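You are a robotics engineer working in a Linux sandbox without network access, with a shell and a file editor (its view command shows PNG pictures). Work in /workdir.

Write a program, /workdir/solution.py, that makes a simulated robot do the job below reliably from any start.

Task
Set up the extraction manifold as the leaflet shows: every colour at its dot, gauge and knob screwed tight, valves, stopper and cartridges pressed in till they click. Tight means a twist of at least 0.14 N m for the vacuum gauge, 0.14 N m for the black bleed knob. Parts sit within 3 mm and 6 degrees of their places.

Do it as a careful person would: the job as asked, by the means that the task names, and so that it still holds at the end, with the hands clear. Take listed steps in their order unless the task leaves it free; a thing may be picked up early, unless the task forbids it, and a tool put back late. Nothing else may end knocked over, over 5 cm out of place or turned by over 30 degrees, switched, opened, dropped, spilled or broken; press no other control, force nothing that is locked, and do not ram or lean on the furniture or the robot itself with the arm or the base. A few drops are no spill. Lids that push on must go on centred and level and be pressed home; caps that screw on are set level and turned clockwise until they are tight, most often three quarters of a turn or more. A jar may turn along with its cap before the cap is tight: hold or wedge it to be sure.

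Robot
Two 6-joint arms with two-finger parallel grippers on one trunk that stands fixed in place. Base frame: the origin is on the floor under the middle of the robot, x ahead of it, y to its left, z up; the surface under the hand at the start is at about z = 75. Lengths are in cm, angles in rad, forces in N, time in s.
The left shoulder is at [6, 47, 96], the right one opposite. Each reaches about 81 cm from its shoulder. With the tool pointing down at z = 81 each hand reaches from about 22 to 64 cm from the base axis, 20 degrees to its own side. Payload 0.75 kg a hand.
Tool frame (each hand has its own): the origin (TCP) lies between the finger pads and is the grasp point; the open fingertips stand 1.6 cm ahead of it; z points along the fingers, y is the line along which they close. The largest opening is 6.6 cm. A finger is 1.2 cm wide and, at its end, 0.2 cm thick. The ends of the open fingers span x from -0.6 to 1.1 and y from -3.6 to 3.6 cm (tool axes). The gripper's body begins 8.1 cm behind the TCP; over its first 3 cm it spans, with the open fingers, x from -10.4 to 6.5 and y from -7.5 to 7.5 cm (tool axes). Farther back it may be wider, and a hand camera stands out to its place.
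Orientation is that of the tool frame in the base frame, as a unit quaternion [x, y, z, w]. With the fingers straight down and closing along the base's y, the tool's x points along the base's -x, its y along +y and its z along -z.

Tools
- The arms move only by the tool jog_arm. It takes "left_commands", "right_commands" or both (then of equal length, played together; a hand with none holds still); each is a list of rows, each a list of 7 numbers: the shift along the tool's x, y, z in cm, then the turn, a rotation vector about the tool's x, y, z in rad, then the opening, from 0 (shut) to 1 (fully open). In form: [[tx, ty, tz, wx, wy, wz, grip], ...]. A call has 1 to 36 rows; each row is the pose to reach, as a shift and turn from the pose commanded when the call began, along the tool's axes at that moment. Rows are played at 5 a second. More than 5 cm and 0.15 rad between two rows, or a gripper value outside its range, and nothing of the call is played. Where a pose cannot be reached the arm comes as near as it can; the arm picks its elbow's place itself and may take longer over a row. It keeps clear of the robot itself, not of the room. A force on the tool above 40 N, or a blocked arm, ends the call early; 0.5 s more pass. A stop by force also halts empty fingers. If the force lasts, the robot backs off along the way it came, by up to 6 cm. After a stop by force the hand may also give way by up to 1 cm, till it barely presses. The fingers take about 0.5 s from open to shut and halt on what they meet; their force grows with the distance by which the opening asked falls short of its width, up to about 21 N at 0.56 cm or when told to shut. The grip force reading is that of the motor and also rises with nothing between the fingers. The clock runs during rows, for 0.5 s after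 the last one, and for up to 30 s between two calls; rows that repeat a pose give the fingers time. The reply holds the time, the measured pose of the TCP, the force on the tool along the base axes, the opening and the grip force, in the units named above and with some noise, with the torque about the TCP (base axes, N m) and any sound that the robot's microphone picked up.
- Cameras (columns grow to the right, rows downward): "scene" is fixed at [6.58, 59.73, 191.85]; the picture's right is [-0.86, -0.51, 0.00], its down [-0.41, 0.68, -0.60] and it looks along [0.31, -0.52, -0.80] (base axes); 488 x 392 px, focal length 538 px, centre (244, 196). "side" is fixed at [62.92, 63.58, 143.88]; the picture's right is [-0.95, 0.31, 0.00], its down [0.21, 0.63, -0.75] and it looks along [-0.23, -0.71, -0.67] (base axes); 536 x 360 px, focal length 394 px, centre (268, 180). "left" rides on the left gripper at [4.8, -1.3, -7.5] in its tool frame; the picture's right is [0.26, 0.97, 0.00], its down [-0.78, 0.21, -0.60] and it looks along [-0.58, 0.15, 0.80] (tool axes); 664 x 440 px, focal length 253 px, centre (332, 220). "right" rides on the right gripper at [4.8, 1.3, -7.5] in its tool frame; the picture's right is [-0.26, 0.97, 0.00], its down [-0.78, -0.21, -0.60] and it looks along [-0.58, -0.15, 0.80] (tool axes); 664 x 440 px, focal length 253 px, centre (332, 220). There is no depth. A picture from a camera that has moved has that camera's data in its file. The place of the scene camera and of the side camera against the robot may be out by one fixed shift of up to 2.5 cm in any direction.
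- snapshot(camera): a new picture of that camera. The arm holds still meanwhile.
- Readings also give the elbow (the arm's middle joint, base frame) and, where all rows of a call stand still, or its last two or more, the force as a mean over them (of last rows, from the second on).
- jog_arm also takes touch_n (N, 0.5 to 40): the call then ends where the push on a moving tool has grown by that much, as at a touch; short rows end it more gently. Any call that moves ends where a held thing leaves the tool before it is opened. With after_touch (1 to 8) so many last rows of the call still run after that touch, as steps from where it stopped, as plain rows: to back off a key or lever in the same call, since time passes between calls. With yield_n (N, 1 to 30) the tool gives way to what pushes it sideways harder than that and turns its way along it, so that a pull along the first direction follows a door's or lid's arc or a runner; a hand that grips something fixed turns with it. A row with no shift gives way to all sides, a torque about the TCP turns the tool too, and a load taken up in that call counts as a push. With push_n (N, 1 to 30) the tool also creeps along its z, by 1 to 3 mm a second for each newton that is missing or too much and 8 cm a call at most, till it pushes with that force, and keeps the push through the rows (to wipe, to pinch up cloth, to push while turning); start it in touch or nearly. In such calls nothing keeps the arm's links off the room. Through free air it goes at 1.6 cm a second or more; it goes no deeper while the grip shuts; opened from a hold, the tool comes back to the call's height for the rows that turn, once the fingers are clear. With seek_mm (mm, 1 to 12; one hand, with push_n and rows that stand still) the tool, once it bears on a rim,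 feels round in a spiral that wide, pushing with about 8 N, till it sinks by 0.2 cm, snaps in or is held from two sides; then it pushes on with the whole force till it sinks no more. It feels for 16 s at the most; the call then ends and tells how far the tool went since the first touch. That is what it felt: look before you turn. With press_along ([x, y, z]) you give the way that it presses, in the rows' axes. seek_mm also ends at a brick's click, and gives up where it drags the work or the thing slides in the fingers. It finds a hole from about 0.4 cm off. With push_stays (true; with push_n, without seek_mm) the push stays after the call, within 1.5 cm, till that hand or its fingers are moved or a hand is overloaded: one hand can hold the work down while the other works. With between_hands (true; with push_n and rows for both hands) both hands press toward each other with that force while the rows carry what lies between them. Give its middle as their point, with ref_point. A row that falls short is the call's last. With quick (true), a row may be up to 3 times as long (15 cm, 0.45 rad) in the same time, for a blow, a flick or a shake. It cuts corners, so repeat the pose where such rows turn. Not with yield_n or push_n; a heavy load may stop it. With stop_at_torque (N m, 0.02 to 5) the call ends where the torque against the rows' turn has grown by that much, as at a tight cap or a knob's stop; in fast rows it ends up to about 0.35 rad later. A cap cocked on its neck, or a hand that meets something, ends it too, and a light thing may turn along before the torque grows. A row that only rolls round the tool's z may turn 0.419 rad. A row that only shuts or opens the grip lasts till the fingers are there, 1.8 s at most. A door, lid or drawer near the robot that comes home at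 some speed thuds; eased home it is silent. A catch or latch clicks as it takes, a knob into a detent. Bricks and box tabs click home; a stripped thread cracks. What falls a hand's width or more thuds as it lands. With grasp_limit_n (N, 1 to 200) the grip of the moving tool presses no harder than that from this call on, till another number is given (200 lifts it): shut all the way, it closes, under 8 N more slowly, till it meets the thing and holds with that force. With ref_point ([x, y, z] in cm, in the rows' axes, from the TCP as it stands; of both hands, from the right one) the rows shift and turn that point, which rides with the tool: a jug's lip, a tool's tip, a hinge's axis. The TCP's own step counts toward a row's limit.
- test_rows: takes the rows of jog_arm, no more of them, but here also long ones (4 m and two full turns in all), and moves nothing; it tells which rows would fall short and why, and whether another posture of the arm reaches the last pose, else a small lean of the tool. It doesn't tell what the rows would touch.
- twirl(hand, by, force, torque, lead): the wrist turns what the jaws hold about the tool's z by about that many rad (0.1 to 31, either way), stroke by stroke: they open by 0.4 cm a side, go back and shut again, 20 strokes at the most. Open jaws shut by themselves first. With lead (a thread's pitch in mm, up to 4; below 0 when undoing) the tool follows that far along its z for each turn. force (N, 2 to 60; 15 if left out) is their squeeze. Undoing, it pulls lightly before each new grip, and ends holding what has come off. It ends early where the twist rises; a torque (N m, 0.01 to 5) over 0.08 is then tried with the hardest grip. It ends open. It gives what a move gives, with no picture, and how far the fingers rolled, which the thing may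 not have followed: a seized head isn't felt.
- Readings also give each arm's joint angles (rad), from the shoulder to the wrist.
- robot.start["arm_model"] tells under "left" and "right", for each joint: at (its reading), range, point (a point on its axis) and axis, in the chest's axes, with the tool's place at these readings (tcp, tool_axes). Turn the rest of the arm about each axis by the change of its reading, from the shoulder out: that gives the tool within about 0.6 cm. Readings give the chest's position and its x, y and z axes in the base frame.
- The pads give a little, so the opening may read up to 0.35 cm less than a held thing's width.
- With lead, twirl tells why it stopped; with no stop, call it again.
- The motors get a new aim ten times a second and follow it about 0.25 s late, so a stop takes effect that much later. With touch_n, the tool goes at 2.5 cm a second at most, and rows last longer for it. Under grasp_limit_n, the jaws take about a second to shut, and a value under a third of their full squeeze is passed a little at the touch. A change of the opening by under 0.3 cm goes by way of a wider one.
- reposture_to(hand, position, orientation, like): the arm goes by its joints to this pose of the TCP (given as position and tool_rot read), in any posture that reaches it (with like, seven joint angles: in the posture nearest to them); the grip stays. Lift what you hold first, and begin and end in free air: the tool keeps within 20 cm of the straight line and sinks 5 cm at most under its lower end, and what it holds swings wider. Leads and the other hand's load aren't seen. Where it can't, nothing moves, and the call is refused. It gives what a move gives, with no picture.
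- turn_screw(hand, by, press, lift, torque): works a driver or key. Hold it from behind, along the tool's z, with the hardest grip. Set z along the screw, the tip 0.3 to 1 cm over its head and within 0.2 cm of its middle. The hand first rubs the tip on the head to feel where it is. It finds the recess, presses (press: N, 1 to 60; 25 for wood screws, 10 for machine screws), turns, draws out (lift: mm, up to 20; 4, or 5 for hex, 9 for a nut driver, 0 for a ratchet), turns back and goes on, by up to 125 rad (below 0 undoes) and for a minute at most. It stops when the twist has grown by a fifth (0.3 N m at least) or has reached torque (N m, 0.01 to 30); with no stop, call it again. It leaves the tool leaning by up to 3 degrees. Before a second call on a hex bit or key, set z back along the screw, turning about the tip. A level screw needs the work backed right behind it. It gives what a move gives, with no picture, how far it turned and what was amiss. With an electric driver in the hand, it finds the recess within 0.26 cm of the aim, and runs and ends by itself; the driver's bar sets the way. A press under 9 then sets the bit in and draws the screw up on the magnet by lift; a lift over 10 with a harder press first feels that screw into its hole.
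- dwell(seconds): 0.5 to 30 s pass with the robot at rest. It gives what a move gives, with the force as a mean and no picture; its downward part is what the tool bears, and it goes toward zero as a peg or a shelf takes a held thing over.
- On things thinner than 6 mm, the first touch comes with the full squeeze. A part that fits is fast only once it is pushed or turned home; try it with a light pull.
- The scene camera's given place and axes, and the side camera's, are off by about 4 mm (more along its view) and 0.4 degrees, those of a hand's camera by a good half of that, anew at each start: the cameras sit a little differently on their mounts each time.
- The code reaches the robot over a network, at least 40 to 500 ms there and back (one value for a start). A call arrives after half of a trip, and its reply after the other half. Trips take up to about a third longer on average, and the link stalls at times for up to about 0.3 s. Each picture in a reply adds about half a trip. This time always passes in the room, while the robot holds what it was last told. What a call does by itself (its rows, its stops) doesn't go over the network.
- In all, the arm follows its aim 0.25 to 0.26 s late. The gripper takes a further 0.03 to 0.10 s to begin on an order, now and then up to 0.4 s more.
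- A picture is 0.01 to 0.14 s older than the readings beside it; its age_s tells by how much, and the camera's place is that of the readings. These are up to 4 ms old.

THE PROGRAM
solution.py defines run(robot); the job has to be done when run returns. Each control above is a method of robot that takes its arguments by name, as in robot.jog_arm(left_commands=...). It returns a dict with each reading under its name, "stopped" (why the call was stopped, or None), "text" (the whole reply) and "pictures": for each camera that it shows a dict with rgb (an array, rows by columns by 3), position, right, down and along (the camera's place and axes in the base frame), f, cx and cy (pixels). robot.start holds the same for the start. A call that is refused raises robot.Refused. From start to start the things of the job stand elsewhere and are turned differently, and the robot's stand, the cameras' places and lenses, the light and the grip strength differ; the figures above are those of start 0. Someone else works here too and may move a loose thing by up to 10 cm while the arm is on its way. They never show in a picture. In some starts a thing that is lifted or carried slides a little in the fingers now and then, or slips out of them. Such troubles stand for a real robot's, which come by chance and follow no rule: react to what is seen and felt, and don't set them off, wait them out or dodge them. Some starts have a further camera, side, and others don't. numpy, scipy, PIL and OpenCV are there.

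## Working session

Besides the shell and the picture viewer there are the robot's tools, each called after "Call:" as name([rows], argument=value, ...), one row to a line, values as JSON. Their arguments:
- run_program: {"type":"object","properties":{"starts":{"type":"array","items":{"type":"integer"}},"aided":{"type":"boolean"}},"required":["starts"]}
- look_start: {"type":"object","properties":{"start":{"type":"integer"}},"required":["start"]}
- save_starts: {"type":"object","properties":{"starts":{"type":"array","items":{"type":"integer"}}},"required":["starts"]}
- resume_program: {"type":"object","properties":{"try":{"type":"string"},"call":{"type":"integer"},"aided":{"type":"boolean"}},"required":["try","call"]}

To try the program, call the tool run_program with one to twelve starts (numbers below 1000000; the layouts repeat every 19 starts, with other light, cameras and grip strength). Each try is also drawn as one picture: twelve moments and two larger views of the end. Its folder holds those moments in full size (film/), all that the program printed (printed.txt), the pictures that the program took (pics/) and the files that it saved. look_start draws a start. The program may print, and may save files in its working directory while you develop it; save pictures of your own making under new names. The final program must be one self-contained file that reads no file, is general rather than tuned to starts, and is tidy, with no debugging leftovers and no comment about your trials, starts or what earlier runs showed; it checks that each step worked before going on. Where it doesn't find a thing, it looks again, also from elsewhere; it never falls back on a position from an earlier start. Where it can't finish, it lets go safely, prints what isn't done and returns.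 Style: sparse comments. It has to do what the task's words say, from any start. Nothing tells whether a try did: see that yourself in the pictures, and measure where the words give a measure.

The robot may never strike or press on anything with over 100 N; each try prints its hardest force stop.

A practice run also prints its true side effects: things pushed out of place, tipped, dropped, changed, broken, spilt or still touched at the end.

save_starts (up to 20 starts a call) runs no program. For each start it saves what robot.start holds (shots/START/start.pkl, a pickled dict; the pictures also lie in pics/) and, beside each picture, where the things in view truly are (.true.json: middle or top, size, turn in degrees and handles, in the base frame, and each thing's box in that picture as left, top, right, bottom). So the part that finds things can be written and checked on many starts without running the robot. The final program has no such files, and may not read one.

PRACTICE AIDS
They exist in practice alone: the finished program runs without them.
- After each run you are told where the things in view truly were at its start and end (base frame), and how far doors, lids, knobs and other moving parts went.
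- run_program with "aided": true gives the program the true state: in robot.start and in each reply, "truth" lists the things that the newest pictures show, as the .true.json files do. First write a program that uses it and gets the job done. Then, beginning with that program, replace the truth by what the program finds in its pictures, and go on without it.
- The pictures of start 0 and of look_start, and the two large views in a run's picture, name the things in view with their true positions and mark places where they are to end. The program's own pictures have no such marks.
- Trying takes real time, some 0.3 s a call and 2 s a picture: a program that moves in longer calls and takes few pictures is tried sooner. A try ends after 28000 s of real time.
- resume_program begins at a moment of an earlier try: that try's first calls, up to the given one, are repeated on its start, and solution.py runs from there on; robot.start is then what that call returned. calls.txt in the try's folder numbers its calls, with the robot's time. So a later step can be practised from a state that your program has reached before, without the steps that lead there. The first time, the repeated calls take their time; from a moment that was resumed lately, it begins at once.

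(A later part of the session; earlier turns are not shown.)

View /workdir/tmp/m.png

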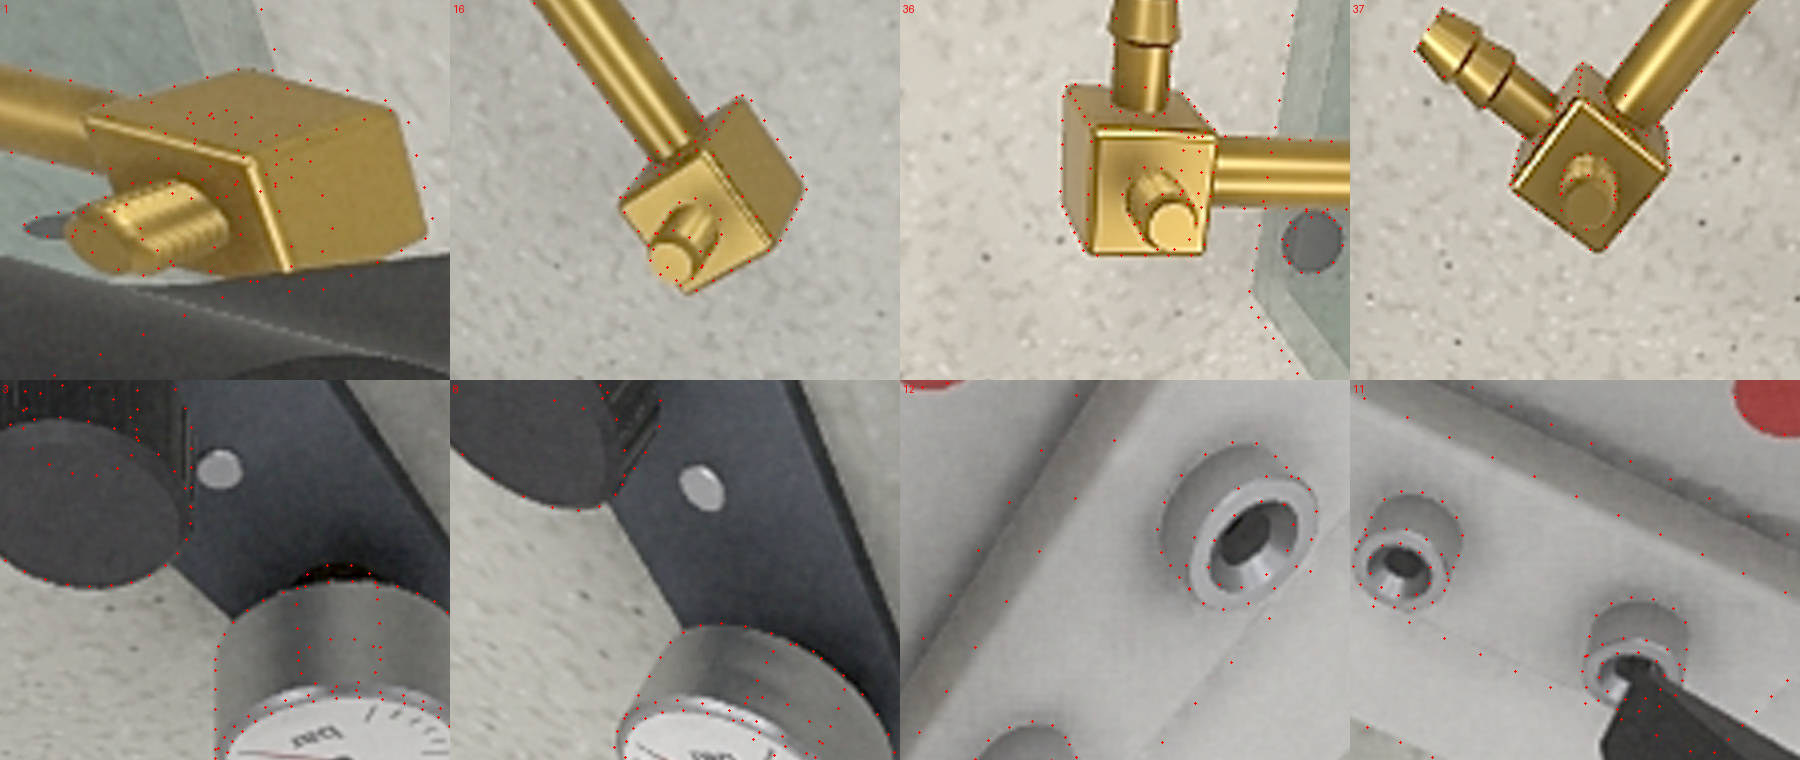

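```bash
cd /workdir/dev; wc -l *.py; cat p1_motion.py
```

```text
   12 a1.py
   16 a2.py
   16 a3.py
   33 a4.py
   52 a5.py
   60 ba.py
   45 base0.py
    8 crop.py
   23 dbg.py
   29 e1.py
   33 e2.py
   23 e3.py
   34 e4.py
   16 e5.py
   45 kin.py
   31 lay.py
   52 models0.py
   15 mos.py
  306 p1_motion.py
  316 p2_vision.py
  111 p3_models.py
  197 p4_world.py
   12 t1.py
   31 t2.py
   16 t3.py
   19 t4.py
   12 t5.py
   13 t6.py
   21 t7.py
   24 t8.py
   37 vlib.py
 1658 total
"""Sets up the extraction manifold: knob and gauge, rack, tubes, lid, valves and stopper, cartridges."""
import copy

import cv2
import numpy as np
from scipy.optimize import least_squares, linear_sum_assignment
from scipy.spatial.transform import Rotation

UP = np.array([0., 0., 1.])
UPPER, BEND, FORE, HAND = np.hypot(30, 5.955), np.arctan2(5.955, 30), 30., 20.
ROLL_LIMIT = 2.95
FULL_OPEN = 6.6
# What sets a hand off from its readings: joint offsets, passing joint errors, sag, shoulder place, camera mount.
ERROR_SPREAD = np.repeat([0.02, 0.05, 0.0008, 0.002, 0.008, 0.2, 0.004, 0.25, 0.005], [3, 3, 3, 3, 3, 3, 3, 3, 3])


class Trouble(Exception):
    pass


# ---------------------------------------------------------------- geometry

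def unit(v):
    return v / np.linalg.norm(v, axis=-1, keepdims=True)


def wrap(a):
    return (a + np.pi) % (2 * np.pi) - np.pi


def spin(w):
    return Rotation.from_rotvec(w).as_matrix()


def unspin(R):
    return Rotation.from_matrix(R).as_rotvec()


def rot_y(a):
    c, s = np.cos(a), np.sin(a)
    return np.array([[c, 0, s], [0, 1, 0], [-s, 0, c]])


def rot_z(a):
    c, s = np.cos(a), np.sin(a)
    return np.array([[c, -s, 0], [s, c, 0], [0, 0, 1]])


def frame(p=(0, 0, 0), R=np.eye(3)):
    T = np.eye(4)
    T[:3, :3], T[:3, 3] = R, p
    return T


def inv(T):
    return frame(-T[:3, :3].T @ T[:3, 3], T[:3, :3].T)


def at(T, p):
    return np.asarray(p, float) @ T[:3, :3].T + T[:3, 3]


def shifted(T, d):
    return frame(T[:3, 3] + d, T[:3, :3])


def heading(v):
    return np.arctan2(v[1], v[0])


def flat(a):
    return np.array([np.cos(a), np.sin(a), 0.])


def tool(p, facing, lean=0.):
    """Tool pose with level jaws; the fingers lean from straight down toward the heading `facing`."""
    return frame(p, rot_z(facing) @ rot_y(-lean) @ np.diag([-1., 1., -1.]))


def nudged(T, x, pivot):
    """T shifted by x[:3] and turned by x[3:] about the pivot, all along base axes."""
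    R = spin(x[3:])
    return frame(pivot + x[:3] + R @ (T[:3, 3] - pivot), R @ T[:3, :3])


def nudge(A, B, pivot):
    """The shift and turn about the pivot that take A to B."""
    D = B @ inv(A)
    return np.r_[at(D, pivot) - pivot, unspin(D[:3, :3])]


def blend(A, B, t):
    return frame(A[:3, 3] + t * (B[:3, 3] - A[:3, 3]), A[:3, :3] @ spin(t * unspin(A[:3, :3].T @ B[:3, :3])))


# ---------------------------------------------------------------- arms

class Arm:
    """Moves one arm by its readings and leads each joint's command across its friction band."""

    def __init__(self, link, name):
        self.link, self.name = link, name
        start = link.robot.start
        model = start["arm_model"][name]
        self.shoulder = np.round(start["chest position"], 1) + model["point"][1]
        self.sense = np.sign(model["axis"][0][2])
        self.signs = np.array([self.sense, 1, 1, self.sense, 1, self.sense])
        self.grip, self.load, self.hold = 1., None, np.eye(4)
        self.errors = np.zeros(len(ERROR_SPREAD))
        self.trim = np.zeros((2, 6))
        self.way = np.zeros(6)
        self.forget()

    def read(self, key):
        return self.link.now[f"{self.name}_{key}"]

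    @property
    def joints(self):
        return np.delete(self.read("joint angles"), 2) * self.signs

    @property
    def reading(self):
        by_joints = self.forward(self.joints)
        by_pose = frame(self.read("position"), Rotation.from_quat(self.read("tool_rot")).as_matrix())
        return frame(self.read("position"), blend(by_joints, by_pose, 0.5)[:3, :3])

    @property
    def pose(self):
        return self.skew(self.joints) @ self.reading

    def skew(self, q, errors=None):
        """The motion that takes the hand from where it is read to where it is."""
        e = self.errors if errors is None else errors
        hand, fore = 0.24 * np.sin(q[1] + q[2] + q[4]), 0.6 * np.sin(q[1] + q[2])
        sag = np.array([0, e[12] * (0.6 * np.sin(q[1] + BEND) + fore + hand), e[13] * (fore + hand), 0, e[14] * 4 * hand, 0])
        return nudged(self.forward(q + e[:6] + e[6:12] + sag), e[15:21], self.shoulder) @ inv(self.forward(q))

    def camera(self, given, errors=None):
        e = self.errors if errors is None else errors
        return self.skew(self.joints, e) @ given @ frame(e[21:24], spin(e[24:]))

    def solve(self, T, roll=0., least_bend=0.3):
        """Joint readings at which the hand truly is at T, or None."""
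        q = self.inverse(T, roll, BEND)
        q = self.joints if q is None else q
        for _ in range(2):
            q = self.inverse(inv(self.skew(q)) @ T, roll, least_bend)
            if q is None:
                break
        return q

    def forward(self, q):
        R = rot_z(q[0]) @ rot_y(q[1])
        p = self.shoulder + R @ [UPPER * np.sin(BEND), 0, UPPER * np.cos(BEND)]
        R = R @ rot_y(q[2])
        p = p + R[:, 2] * FORE
        R = R @ rot_z(q[3]) @ rot_y(q[4]) @ rot_z(q[5])
        return frame(p + R[:, 2] * HAND, R)

    def inverse(self, T, roll=0., least_bend=0.42):
        w = T[:3, 3] - T[:3, 2] * HAND - self.shoulder
        d = np.linalg.norm(w)
        bend = (d * d - UPPER ** 2 - FORE ** 2) / (2 * UPPER * FORE)
        if not -0.9 < bend < np.cos(least_bend - BEND):
            return None
        q0, q2 = heading(w), np.arccos(bend) + BEND
        q1 = np.arctan2(np.hypot(w[0], w[1]), w[2]) - np.arccos((UPPER ** 2 + d * d - FORE ** 2) / (2 * UPPER * d)) - BEND
        M = (rot_z(q0) @ rot_y(q1 + q2)).T @ T[:3, :3]
        q5 = roll + wrap(np.arctan2(M[2, 1], -M[2, 0]) - roll)
        return np.array([q0, q1, q2, np.arctan2(M[1, 2], M[0, 2]), np.arccos(np.clip(M[2, 2], -1, 1)), q5])

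    def reaches(self, T, least_bend=0.55):
        q = self.solve(T, 0., least_bend)
        return q is not None and abs(q[3]) < 1.2 and 0.25 < q[4] < 2.1 and abs(q[5]) < ROLL_LIMIT - 0.1

    def bearing(self, p):
        return heading(np.asarray(p)[:2] - self.shoulder[:2])

    def band(self, q):
        """Joint minus command when the joint has last moved up (row 0) or down (row 1)."""
        out = UPPER * np.sin(q[1] + BEND) + FORE * np.sin(q[1] + q[2])
        return 1e-3 * np.array([[-3, 3, -3, -3, -5, -6], [3, out, 16, 3, 6, 6]]) + self.trim

    def forget(self):
        """After a call that the robot steered itself, the command is known only roughly."""
        self.command = self.joints - self.band(self.joints).mean(0)
        self.lost = np.ones(6, bool)

    def track(self, poses, step=3., turn=0.12):
        """Joint values along straight lines from here through the poses."""
        here, q, out = self.pose, self.joints, []
        for T in poses:
            span = max(np.linalg.norm(T[:3, 3] - here[:3, 3]) / step,
                       np.linalg.norm(unspin(here[:3, :3].T @ T[:3, :3])) / turn)
            n = max(1, int(np.ceil(span - 1e-6)))
            for k in range(1, n + 1):
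                q = self.solve(blend(here, T, k / n), q[5])
                if q is None or abs(q[5]) > ROLL_LIMIT + 0.05:
                    raise Trouble(f"the {self.name} arm cannot reach {np.round(T[:3, 3], 1)}")
                out.append(q)
            here = T
        return out

    def lead(self, path):
        """Commands that make the joints follow the path."""
        q = self.inverse(self.reading, self.joints[5], BEND)
        q = self.joints if q is None else q
        lag, way, anchor, out = q - self.command, self.way.copy(), q.copy(), []
        for target in path:
            moved = np.abs(target - anchor) > [6e-4, 2.5e-3, 1.5e-3, 1e-3, 1e-3, 4e-3]
            way = np.where(moved, np.sign(target - anchor), way)
            low, high = self.band(target)
            short = np.abs(target - q) < 0.02
            edge = np.where(way > 0, np.where(short, np.minimum(lag, low), low),
                            np.where(short, np.maximum(lag, high), high))
            lag = np.where(moved, edge, lag)
            anchor = np.where(moved, target, anchor)
            out.append(anchor - lag)
        return out, way

    def rows(self, commands):
        back, last, out = inv(self.forward(self.command)), np.eye(4), []
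        for q in commands:
            D = back @ self.forward(q)
            span = max(np.linalg.norm(D[:3, 3] - last[:3, 3]) / 4.9,
                       np.linalg.norm(unspin(last[:3, :3].T @ D[:3, :3])) / 0.145)
            n = max(1, int(np.ceil(span)))
            for k in range(1, n + 1):
                M = blend(last, D, k / n)
                out.append([*M[:3, 3].tolist(), *unspin(M[:3, :3]).tolist(), self.grip])
            last = D
        return out

    def follow(self, path, **options):
        """Plays a joint path. Returns why it was stopped, or None."""
        while path:
            n, before = min(len(path), 30), self.joints
            while True:
                commands, way = self.lead(path[:n])
                rows = self.rows(commands)
                if len(rows) <= 36 and abs(path[n - 1][5] - before[5]) < 2.6:
                    break
                n -= 1
            stopped = self.link.call("jog_arm", **{f"{self.name}_commands": rows}, **options)["stopped"]
            if stopped:
                self.forget()
                return stopped
            self.command, self.way = commands[-1], way
            self.learn(np.vstack([before, *path[:n]]))
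            path = path[n:]
        return None

    def learn(self, path):
        q = self.joints
        tail = path[-1] - path[max(0, len(path) - 5)]
        slid = (tail * self.way > 0.03) & (np.abs(q - path[-1]) < 0.07)
        side = (self.way < 0).astype(int)
        miss = q - self.command - self.band(q)[side, np.arange(6)]
        self.command = self.command + miss * (slid & self.lost)
        self.trim[side, np.arange(6)] += 0.3 * np.clip(miss, -0.01, 0.01) * (slid & ~self.lost)
        self.lost &= ~slid

    def move(self, *poses, step=3., **options):
        return self.follow(self.track(poses, step), **options)

    def settle(self, T, side=0.05, height=0.25, tries=6, point=(0, 0, 0)):
        """Goes to T and corrects until a point of the tool is that near to its place."""
        for k in range(tries):
            miss = at(T, point) - at(self.pose, point)
            if np.hypot(*miss[:2]) < side and abs(miss[2]) < height and \
                    np.linalg.norm(unspin(self.pose[:3, :3].T @ T[:3, :3])) < 0.025:
                return True
            self.move(T)
        return False

    def jaws(self, width, **options):
        self.grip = float(np.clip(width / FULL_OPEN, 0, 1))
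        self.link.call("jog_arm", **{f"{self.name}_commands": [[0] * 6 + [self.grip]]}, **options)
        return self.read("opening")

    def steered(self, name, **options):
        reply = self.link.call(name, **options)
        self.forget()
        return reply

    def reposture(self, T):
        q = self.solve(T)
        T = self.forward(q)
        self.link.call("reposture_to", hand=self.name, position=T[:3, 3].tolist(),
                       orientation=Rotation.from_matrix(T[:3, :3]).as_quat().tolist(),
                       like=np.insert(q * self.signs, 2, 0.).tolist())
        self.command, self.lost = q, np.zeros(6, bool)


class Link:
    """The robot and its newest readings."""

    def __init__(self, robot):
        self.robot, self.now = robot, robot.start

    def call(self, name, **options):
        self.now = getattr(self.robot, name)(**options)
        return self.now

    def picture(self, camera):
        return self.robot.snapshot(camera=camera)["pictures"][camera]
```

```bash
cd /workdir/dev; cat p2_vision.py
```

```text
# ---------------------------------------------------------------- solid models

class Solid:
    """A box (half sizes) or an upright cylinder (radius, radius, half height) in its own frame."""

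    def __init__(self, round_, T, half, colour, weight=1., opaque=True):
        self.round, self.T, self.half = round_, T, np.array(half, float)
        self.colour, self.weight, self.opaque = np.array(colour, float), weight, opaque
        self.mark = False

    def moved(self, T):
        out = copy.copy(self)
        out.T = T @ self.T
        return out

    def telling(self):
        """Flags a solid by which its thing is told from others, and one end from the other."""
        self.mark = True
        return self

    def edges(self, eye, f):
        """Points and tangents along its edges and outline, some four pixels apart."""
        e, (a, b, c) = at(inv(self.T), eye), self.half
        gap = 4 * max(np.linalg.norm(e), 5.) / f
        points, tangents = [], []

        def line(p, axis, half):
            n = int(np.clip(2 * half / gap, 1, 36))
            t = np.eye(3)[axis]
            points.append(p + np.outer((np.arange(n) + 0.5) / n * 2 - 1, t) * half)
            tangents.append(np.tile(t, (n, 1)))

        if self.round:
            n = int(np.clip(2 * np.pi * a / gap, 10, 40))
            ring = np.arange(n) * 2 * np.pi / n
            out = np.c_[np.cos(ring), np.sin(ring), np.zeros(n)]
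            for s in (1, -1) if c > 0.02 else (1,):
                seen = (s * e[2] > c) | (out @ e > a)
                points.append((out * a + [0, 0, s * c])[seen])
                tangents.append(np.cross(UP, out)[seen])
            if c > 0.1 and np.hypot(*e[:2]) > a * 1.05:
                for s in (1, -1):
                    line(a * flat(heading(e) + s * np.arccos(a / np.hypot(*e[:2]))), 2, c)
        else:
            for axis in range(3):
                i, j = (axis + 1) % 3, (axis + 2) % 3
                for si in (1, -1):
                    for sj in (1, -1):
                        if si * e[i] > self.half[i] or sj * e[j] > self.half[j]:
                            p = np.zeros(3)
                            p[i], p[j] = si * self.half[i], sj * self.half[j]
                            line(p, axis, self.half[axis])
        if not points:
            return np.zeros((0, 3)), np.zeros((0, 3))
        return at(self.T, np.vstack(points)), np.vstack(tangents) @ self.T[:3, :3].T

    def hit(self, eye, rays):
        """Distance along each ray to the solid (inf for a miss) and how far the face there looks up."""
        e, d = at(inv(self.T), eye), rays @ self.T[:3, :3]
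        d = np.where(np.abs(d) < 1e-9, 1e-9, d)
        near = -e / d - self.half / np.abs(d)
        far = -e / d + self.half / np.abs(d)
        if self.round:
            a, b = (d[:, :2] ** 2).sum(1), d[:, :2] @ e[:2]
            square = b * b - a * (e[:2] @ e[:2] - self.half[0] ** 2)
            root = np.sqrt(np.maximum(square, 0))
            near[:, 0] = near[:, 1] = np.where(square > 0, (-b - root) / a, np.inf)
            far[:, 0] = far[:, 1] = (-b + root) / a
        t, face = near.max(1), near.argmax(1)
        return np.where((t < far.min(1)) & (t > 0), t, np.inf), np.abs(self.T[2, face])


def box(x, y, z, colour, weight=1., opaque=True):
    x, y, z = (np.array((-v, v) if np.isscalar(v) else v, float) for v in (x, y, z))
    return Solid(False, frame([x.mean(), y.mean(), z.mean()]), np.abs(np.diff([x, y, z])[:, 0]) / 2,
                 colour, weight, opaque)


def drum(x, y, z, radius, colour, weight=1., opaque=True):
    return Solid(True, frame([x, y, np.mean(z)]), [radius, radius, (z[1] - z[0]) / 2], colour, weight, opaque)


def spot(x, y, z, radius, colour, weight=1.):
    return drum(x, y, (z - 0.01, z + 0.01), radius, colour, weight)


def rod(a, b, radius, colour, weight=1.):
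    a, b = np.array(a, float), np.array(b, float)
    z = unit(b - a)
    return Solid(True, frame((a + b) / 2, np.c_[np.cross(UP, z), UP, z]),
                 [radius, radius, np.linalg.norm(b - a) / 2], colour, weight)


def placed(solids, T, weight=1.):
    out = [s.moved(T) for s in solids]
    for s in out:
        s.weight *= weight
    return out


def trace(solids, eye, rays):
    """Distance, index and expected colour of what each ray meets."""
    depth, which = np.full(len(rays), np.inf), np.full(len(rays), -1)
    colour = np.tile(np.array(BENCH, float), (len(rays), 1))
    clear = []
    for k, s in enumerate(solids):
        to = s.T[:3, 3] - eye
        maybe = np.flatnonzero(to @ to - (rays @ to) ** 2 < s.half @ s.half)
        if not len(maybe):
            continue
        t, up = s.hit(eye, rays[maybe])
        if not s.opaque:
            clear.append((s, maybe, t))
            continue
        front = t < depth[maybe]
        i = maybe[front]
        depth[i], which[i], colour[i] = t[front], k, np.outer(0.78 + 0.22 * up[front], s.colour)
    for s, maybe, t in clear:
        colour[maybe[t < depth[maybe]]] *= s.colour
    return depth, which, colour


# ---------------------------------------------------------------- pictures

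def ramp(value, nought, one):
    return np.clip((value - nought) / (one - nought), 0, 1)


class Shot:
    """A picture with its colours scaled to the bench, its camera, and the pixels that fingers leave free."""

    def __init__(self, picture):
        rgb = np.asarray(picture["rgb"], np.float32)
        self.f, self.centre = picture["f"], np.array([picture["cx"], picture["cy"]]) - 0.5
        u, _, vt = np.linalg.svd(np.c_[picture["right"], picture["down"], picture["along"]])
        self.T = frame(picture["position"], u @ vt)
        coarse = cv2.resize(rgb, None, fx=0.125, fy=0.125, interpolation=cv2.INTER_AREA).reshape(-1, 3)
        light = coarse.mean(1)
        pale = (light >= np.percentile(light, 55)) & (np.ptp(coarse, axis=1) < 0.35 * light)
        white = np.median(coarse[pale] if pale.sum() > 20 else coarse, axis=0)
        self.rgb = cv2.GaussianBlur(rgb / white * np.array(BENCH, np.float32), (0, 0), 0.7)
        self.free = np.ones(rgb.shape[:2], np.uint8)
        self.maps = {}

    def hide_fingers(self, camera_in_tool, opening):
        for side in (1, -1):
            for piece in FINGER:
                uv = self.pixels(camera_in_tool, (piece + [0, opening / 2, 0]) * [1, side, 1])
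                cv2.fillConvexPoly(self.free, cv2.convexHull(np.clip(uv, -3000, 3000).astype(np.int32)), 0)
        self.free = cv2.erode(self.free, np.ones((9, 9), np.uint8))

    def likeness(self, kind):
        """From -1 to 1, how much each pixel looks like a kind of surface."""
        if kind not in self.maps:
            rgb = cv2.GaussianBlur(self.rgb, (0, 0), 2.5) if kind in ("glass", "bare") else self.rgb
            light, tint = rgb.mean(2), (rgb[..., 1] - rgb[..., 0]) / (rgb[..., 1] + rgb[..., 0] + 0.02)
            if kind == "colour":
                like = np.max([self.likeness(c) for c in COLOURS], 0) / 2 + 0.5
            elif kind == "black":
                like = ramp(rgb.max(2), 0.45, 0.33)
            elif kind == "pale":
                like = ramp(rgb.min(2), 0.3, 0.42)
            elif kind == "glass":
                like = ramp(tint, 0.015, 0.035) * ramp(light, 0.25, 0.35)
            elif kind == "bare":
                like = ramp(tint, 0.035, 0.015)
            else:
                hue, want = rgb / (light[..., None] + 0.03), np.divide(PAINT[kind], np.mean(PAINT[kind]) + 0.03)
                hue, want = hue - hue.mean(2, keepdims=True), want - want.mean()
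                along = hue @ unit(want)
                like = ramp(along / (np.linalg.norm(hue, axis=2) + 1e-6), 0.85, 0.94) * ramp(along / np.linalg.norm(want), 0.2, 0.45)
            self.maps[kind] = (2 * like - 1).astype(np.float32)
        return self.maps[kind]

    def pixels(self, C, points):
        p = at(inv(C), points)
        return p[..., :2] / np.maximum(p[..., 2:], 0.5) * self.f + self.centre

    def rays(self, C, uv):
        uv = np.atleast_2d(uv)
        return unit(np.c_[(uv - self.centre) / self.f, np.ones(len(uv))]) @ C[:3, :3].T

    def on_level(self, C, uv, z):
        d = self.rays(C, uv)
        return C[:3, 3] + d * ((z - C[2, 3]) / np.minimum(d[:, 2], -1e-3))[:, None]

    def sees(self, uv, margin=3):
        h, w = self.free.shape
        u, v = np.round(uv).astype(int).T
        inside = (u >= margin) & (v >= margin) & (u < w - margin) & (v < h - margin)
        return inside & (self.free[np.clip(v, 0, h - 1), np.clip(u, 0, w - 1)] > 0)

    def sample(self, uv, image=None):
        uv = np.asarray(uv, np.float32)
        flat_uv = uv.reshape(-1, 2)
        n = len(flat_uv)
        grid = np.resize(flat_uv, (-(-max(n, 1) // 512), 512, 2))
        image = self.rgb if image is None else image
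        out = cv2.remap(image, grid, None, cv2.INTER_LINEAR, borderMode=cv2.BORDER_REPLICATE)
        return out.reshape(-1, *image.shape[2:])[:n].reshape(*uv.shape[:-1], *image.shape[2:])


class Outline:
    """The edges of solids that a camera at C should see, with the colour step expected across each."""

    def __init__(self, shot, C, solids, least=0.12):
        eye, parts = C[:3, 3], []
        for k, s in enumerate(solids):
            if s.weight > 0:
                p, t = s.edges(eye, shot.f)
                parts.append(np.c_[p, t, np.full(len(p), k), np.arange(len(p))])
        rows = np.vstack(parts)
        rows = rows[((rows[:, :3] - eye) @ C[:3, 2] > 2) & shot.sees(shot.pixels(C, rows[:, :3]))]
        points, owner = rows[:, :3], rows[:, 6].astype(int)
        uv = shot.pixels(C, points)
        along = shot.pixels(C, points + 0.01 * rows[:, 3:6]) - uv
        normal = unit(along[:, ::-1] * [1, -1] + 1e-12)
        reach = np.linalg.norm(points - eye, axis=1)
        offsets = np.array([-1.8, -0.35, 0.35, 1.8])
        depth, which, colour = trace(solids, eye, shot.rays(C, (uv + offsets[:, None, None] * normal).reshape(-1, 2)))
        depth, which, colour = depth.reshape(4, -1), which.reshape(4, -1), colour.reshape(4, -1, 3)
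        step = colour[2] - colour[1]
        size = np.linalg.norm(step, axis=1)
        clean = np.linalg.norm(colour[0] - colour[1], axis=1) + np.linalg.norm(colour[3] - colour[2], axis=1)
        clear = np.array([not s.opaque for s in solids])[owner]
        keep = (size > least) & (clean < 0.5 * size) & (depth[1:3].min(0) > reach - 0.12 - 0.004 * reach) & \
            ((which[1:3] == owner).any(0) | clear)
        self.points, self.normal, self.owner, self.index = points[keep], normal[keep], owner[keep], rows[keep, 7]
        self.step, self.size = unit(step[keep]), size[keep]
        self.weight = np.array([s.weight for s in solids])[self.owner] * np.minimum(1, self.size / 0.4)

    def measure(self, shot, uv, window):
        """Offset along each normal to the matching edge in the picture, and how clear that edge is."""
        s = np.arange(-window - 1, window + 1.01, 0.5)
        line = uv[:, None] + s[:, None] * self.normal[:, None]
        side = self.normal[:, None, ::-1] * [1, -1]
        profile = (shot.sample(line) + shot.sample(line + side) + shot.sample(line - side)) / 3
        rise = profile[:, 2:] - profile[:, :-2]
        s = s[1:-1]
        slope = (rise * self.step[:, None]).sum(2)
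        match = slope * np.clip(slope / (np.linalg.norm(rise, axis=2) + 1e-6), 0, 1) ** 2 / self.size[:, None]
        peak = (slope[:, 1:-1] >= slope[:, :-2]) & (slope[:, 1:-1] > slope[:, 2:])
        merit = np.minimum(match[:, 1:-1], 0.22) * peak * np.exp(-0.5 * (s[1:-1] / (0.8 * window)) ** 2)
        k, i = merit.argmax(1) + 1, np.arange(len(uv))
        a, b, c = slope[i, k - 1], slope[i, k], slope[i, k + 1]
        offset = s[k] + 0.25 * np.clip((a - c) / np.minimum(a - 2 * b + c, -1e-6), -1, 1)
        found = uv + offset[:, None] * self.normal
        clarity = np.clip((match[i, k] - 0.03) / 0.1, 0, 1) * (merit.max(1) > 0) * shot.sees(found)
        return offset, clarity

    def best_shift(self, shot, uv, span, turns=(0.,)):
        """The shift and turn in the picture at which the outline fits best, as new pixel places."""
        pick = np.argsort(-self.weight * (0.5 + np.arange(len(uv)) * 0.618 % 1))[:260]
        stride = 2 if span > 10 else 1
        soft = cv2.GaussianBlur(shot.rgb, (0, 0), 0.6 * stride)
        grid = np.arange(-span, span + 1, stride)
        shifts = np.stack(np.meshgrid(grid, grid), -1).reshape(-1, 2)
        middle, best = uv.mean(0), (-np.inf, uv)
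        for turn in turns:
            R = rot_z(turn)[:2, :2]
            turned = (uv - middle) @ R.T + middle
            spots, across = turned[pick] + shifts[:, None], stride * 0.5 * self.normal[pick] + 0.6 * self.normal[pick]
            rise = shot.sample(spots + across, soft) - shot.sample(spots - across, soft)
            slope = (rise * self.step[pick]).sum(2)
            match = slope * (slope / (np.linalg.norm(rise, axis=2) + 1e-6)) ** 2 / self.size[pick]
            score = np.clip(match, -0.1, 0.3) @ self.weight[pick]
            score = score * (1 - 0.15 * (shifts ** 2).sum(1) / span ** 2)
            if score.max() > best[0]:
                best = (score.max(), turned + shifts[score.argmax()])
        return best[1]


class Fit:
    """Moves a body, within a covariance about the pivot, until its edges lie on those of the picture."""

    def __init__(self, shot, C, body, T, covariance, pivot, others=(), widest=30):
        prior, x = np.linalg.inv(covariance + 1e-10 * np.eye(6)), np.zeros(6)
        others = placed(others, np.eye(4), 0.)
        self.T, self.pivot, self.share, self.count, self.expected = T, pivot, 0., 0., 0.

        def outline():
            line = Outline(shot, C, placed(body, nudged(T, x, pivot)) + others)
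            local = at(inv(nudged(T, x, pivot)), line.points)
            uv = [shot.pixels(C, at(nudged(T, x + dx, pivot), local)) for dx in np.r_[np.eye(6) * 1e-4, np.zeros((1, 6))]]
            return line, uv[6], np.stack([(p - uv[6]) * 1e4 for p in uv[:6]], -1)

        line, uv, J = outline()
        if len(uv) < 12:
            return
        span = 2.5 * np.sqrt(np.median(np.einsum("nij,jk,nik->n", J, covariance, J)))
        if span > 5:
            wide = min(0.1, 2 * np.sqrt(C[:3, 2] @ covariance[3:, 3:] @ C[:3, 2]))
            n = int(wide * np.linalg.norm(uv - uv.mean(0), axis=1).max() / 4)
            goal = line.best_shift(shot, uv, int(min(span, widest)), np.linspace(-wide, wide, 2 * n + 1) if n else (0.,))
            J, w = J.reshape(-1, 6), 3. / len(uv)
            x = np.linalg.solve(w * J.T @ J + prior, w * J.T @ (goal - uv).ravel())
        for window in (5, 3, 2, 1.5):
            line, uv, J = outline()
            if len(uv) < 12:
                return
            offset, clarity = line.measure(shot, uv, window)
            J = (J * line.normal[:, :, None]).sum(1)
            left = offset
            for scale in (window, window / 2, max(window / 4, 0.5), max(window / 5, 0.45)):
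                w = line.weight * clarity / (1 + (left / scale) ** 2) ** 2 / 0.9 ** 2
                self.information = J.T @ (J * w[:, None])
                dx = np.linalg.solve(self.information + prior, J.T @ (w * offset) - prior @ x)
                left = offset - J @ dx
            x = x + dx
        self.outline, self.good = line, (np.abs(left) < 0.9) * clarity
        self.T, self.x, self.pull = nudged(T, x, pivot), x, (self.information + prior) @ x
        self.covariance = np.linalg.inv(self.information + prior)
        self.count, self.expected = float(self.good @ line.weight), float(line.weight.sum())
        self.share = self.count / self.expected
```

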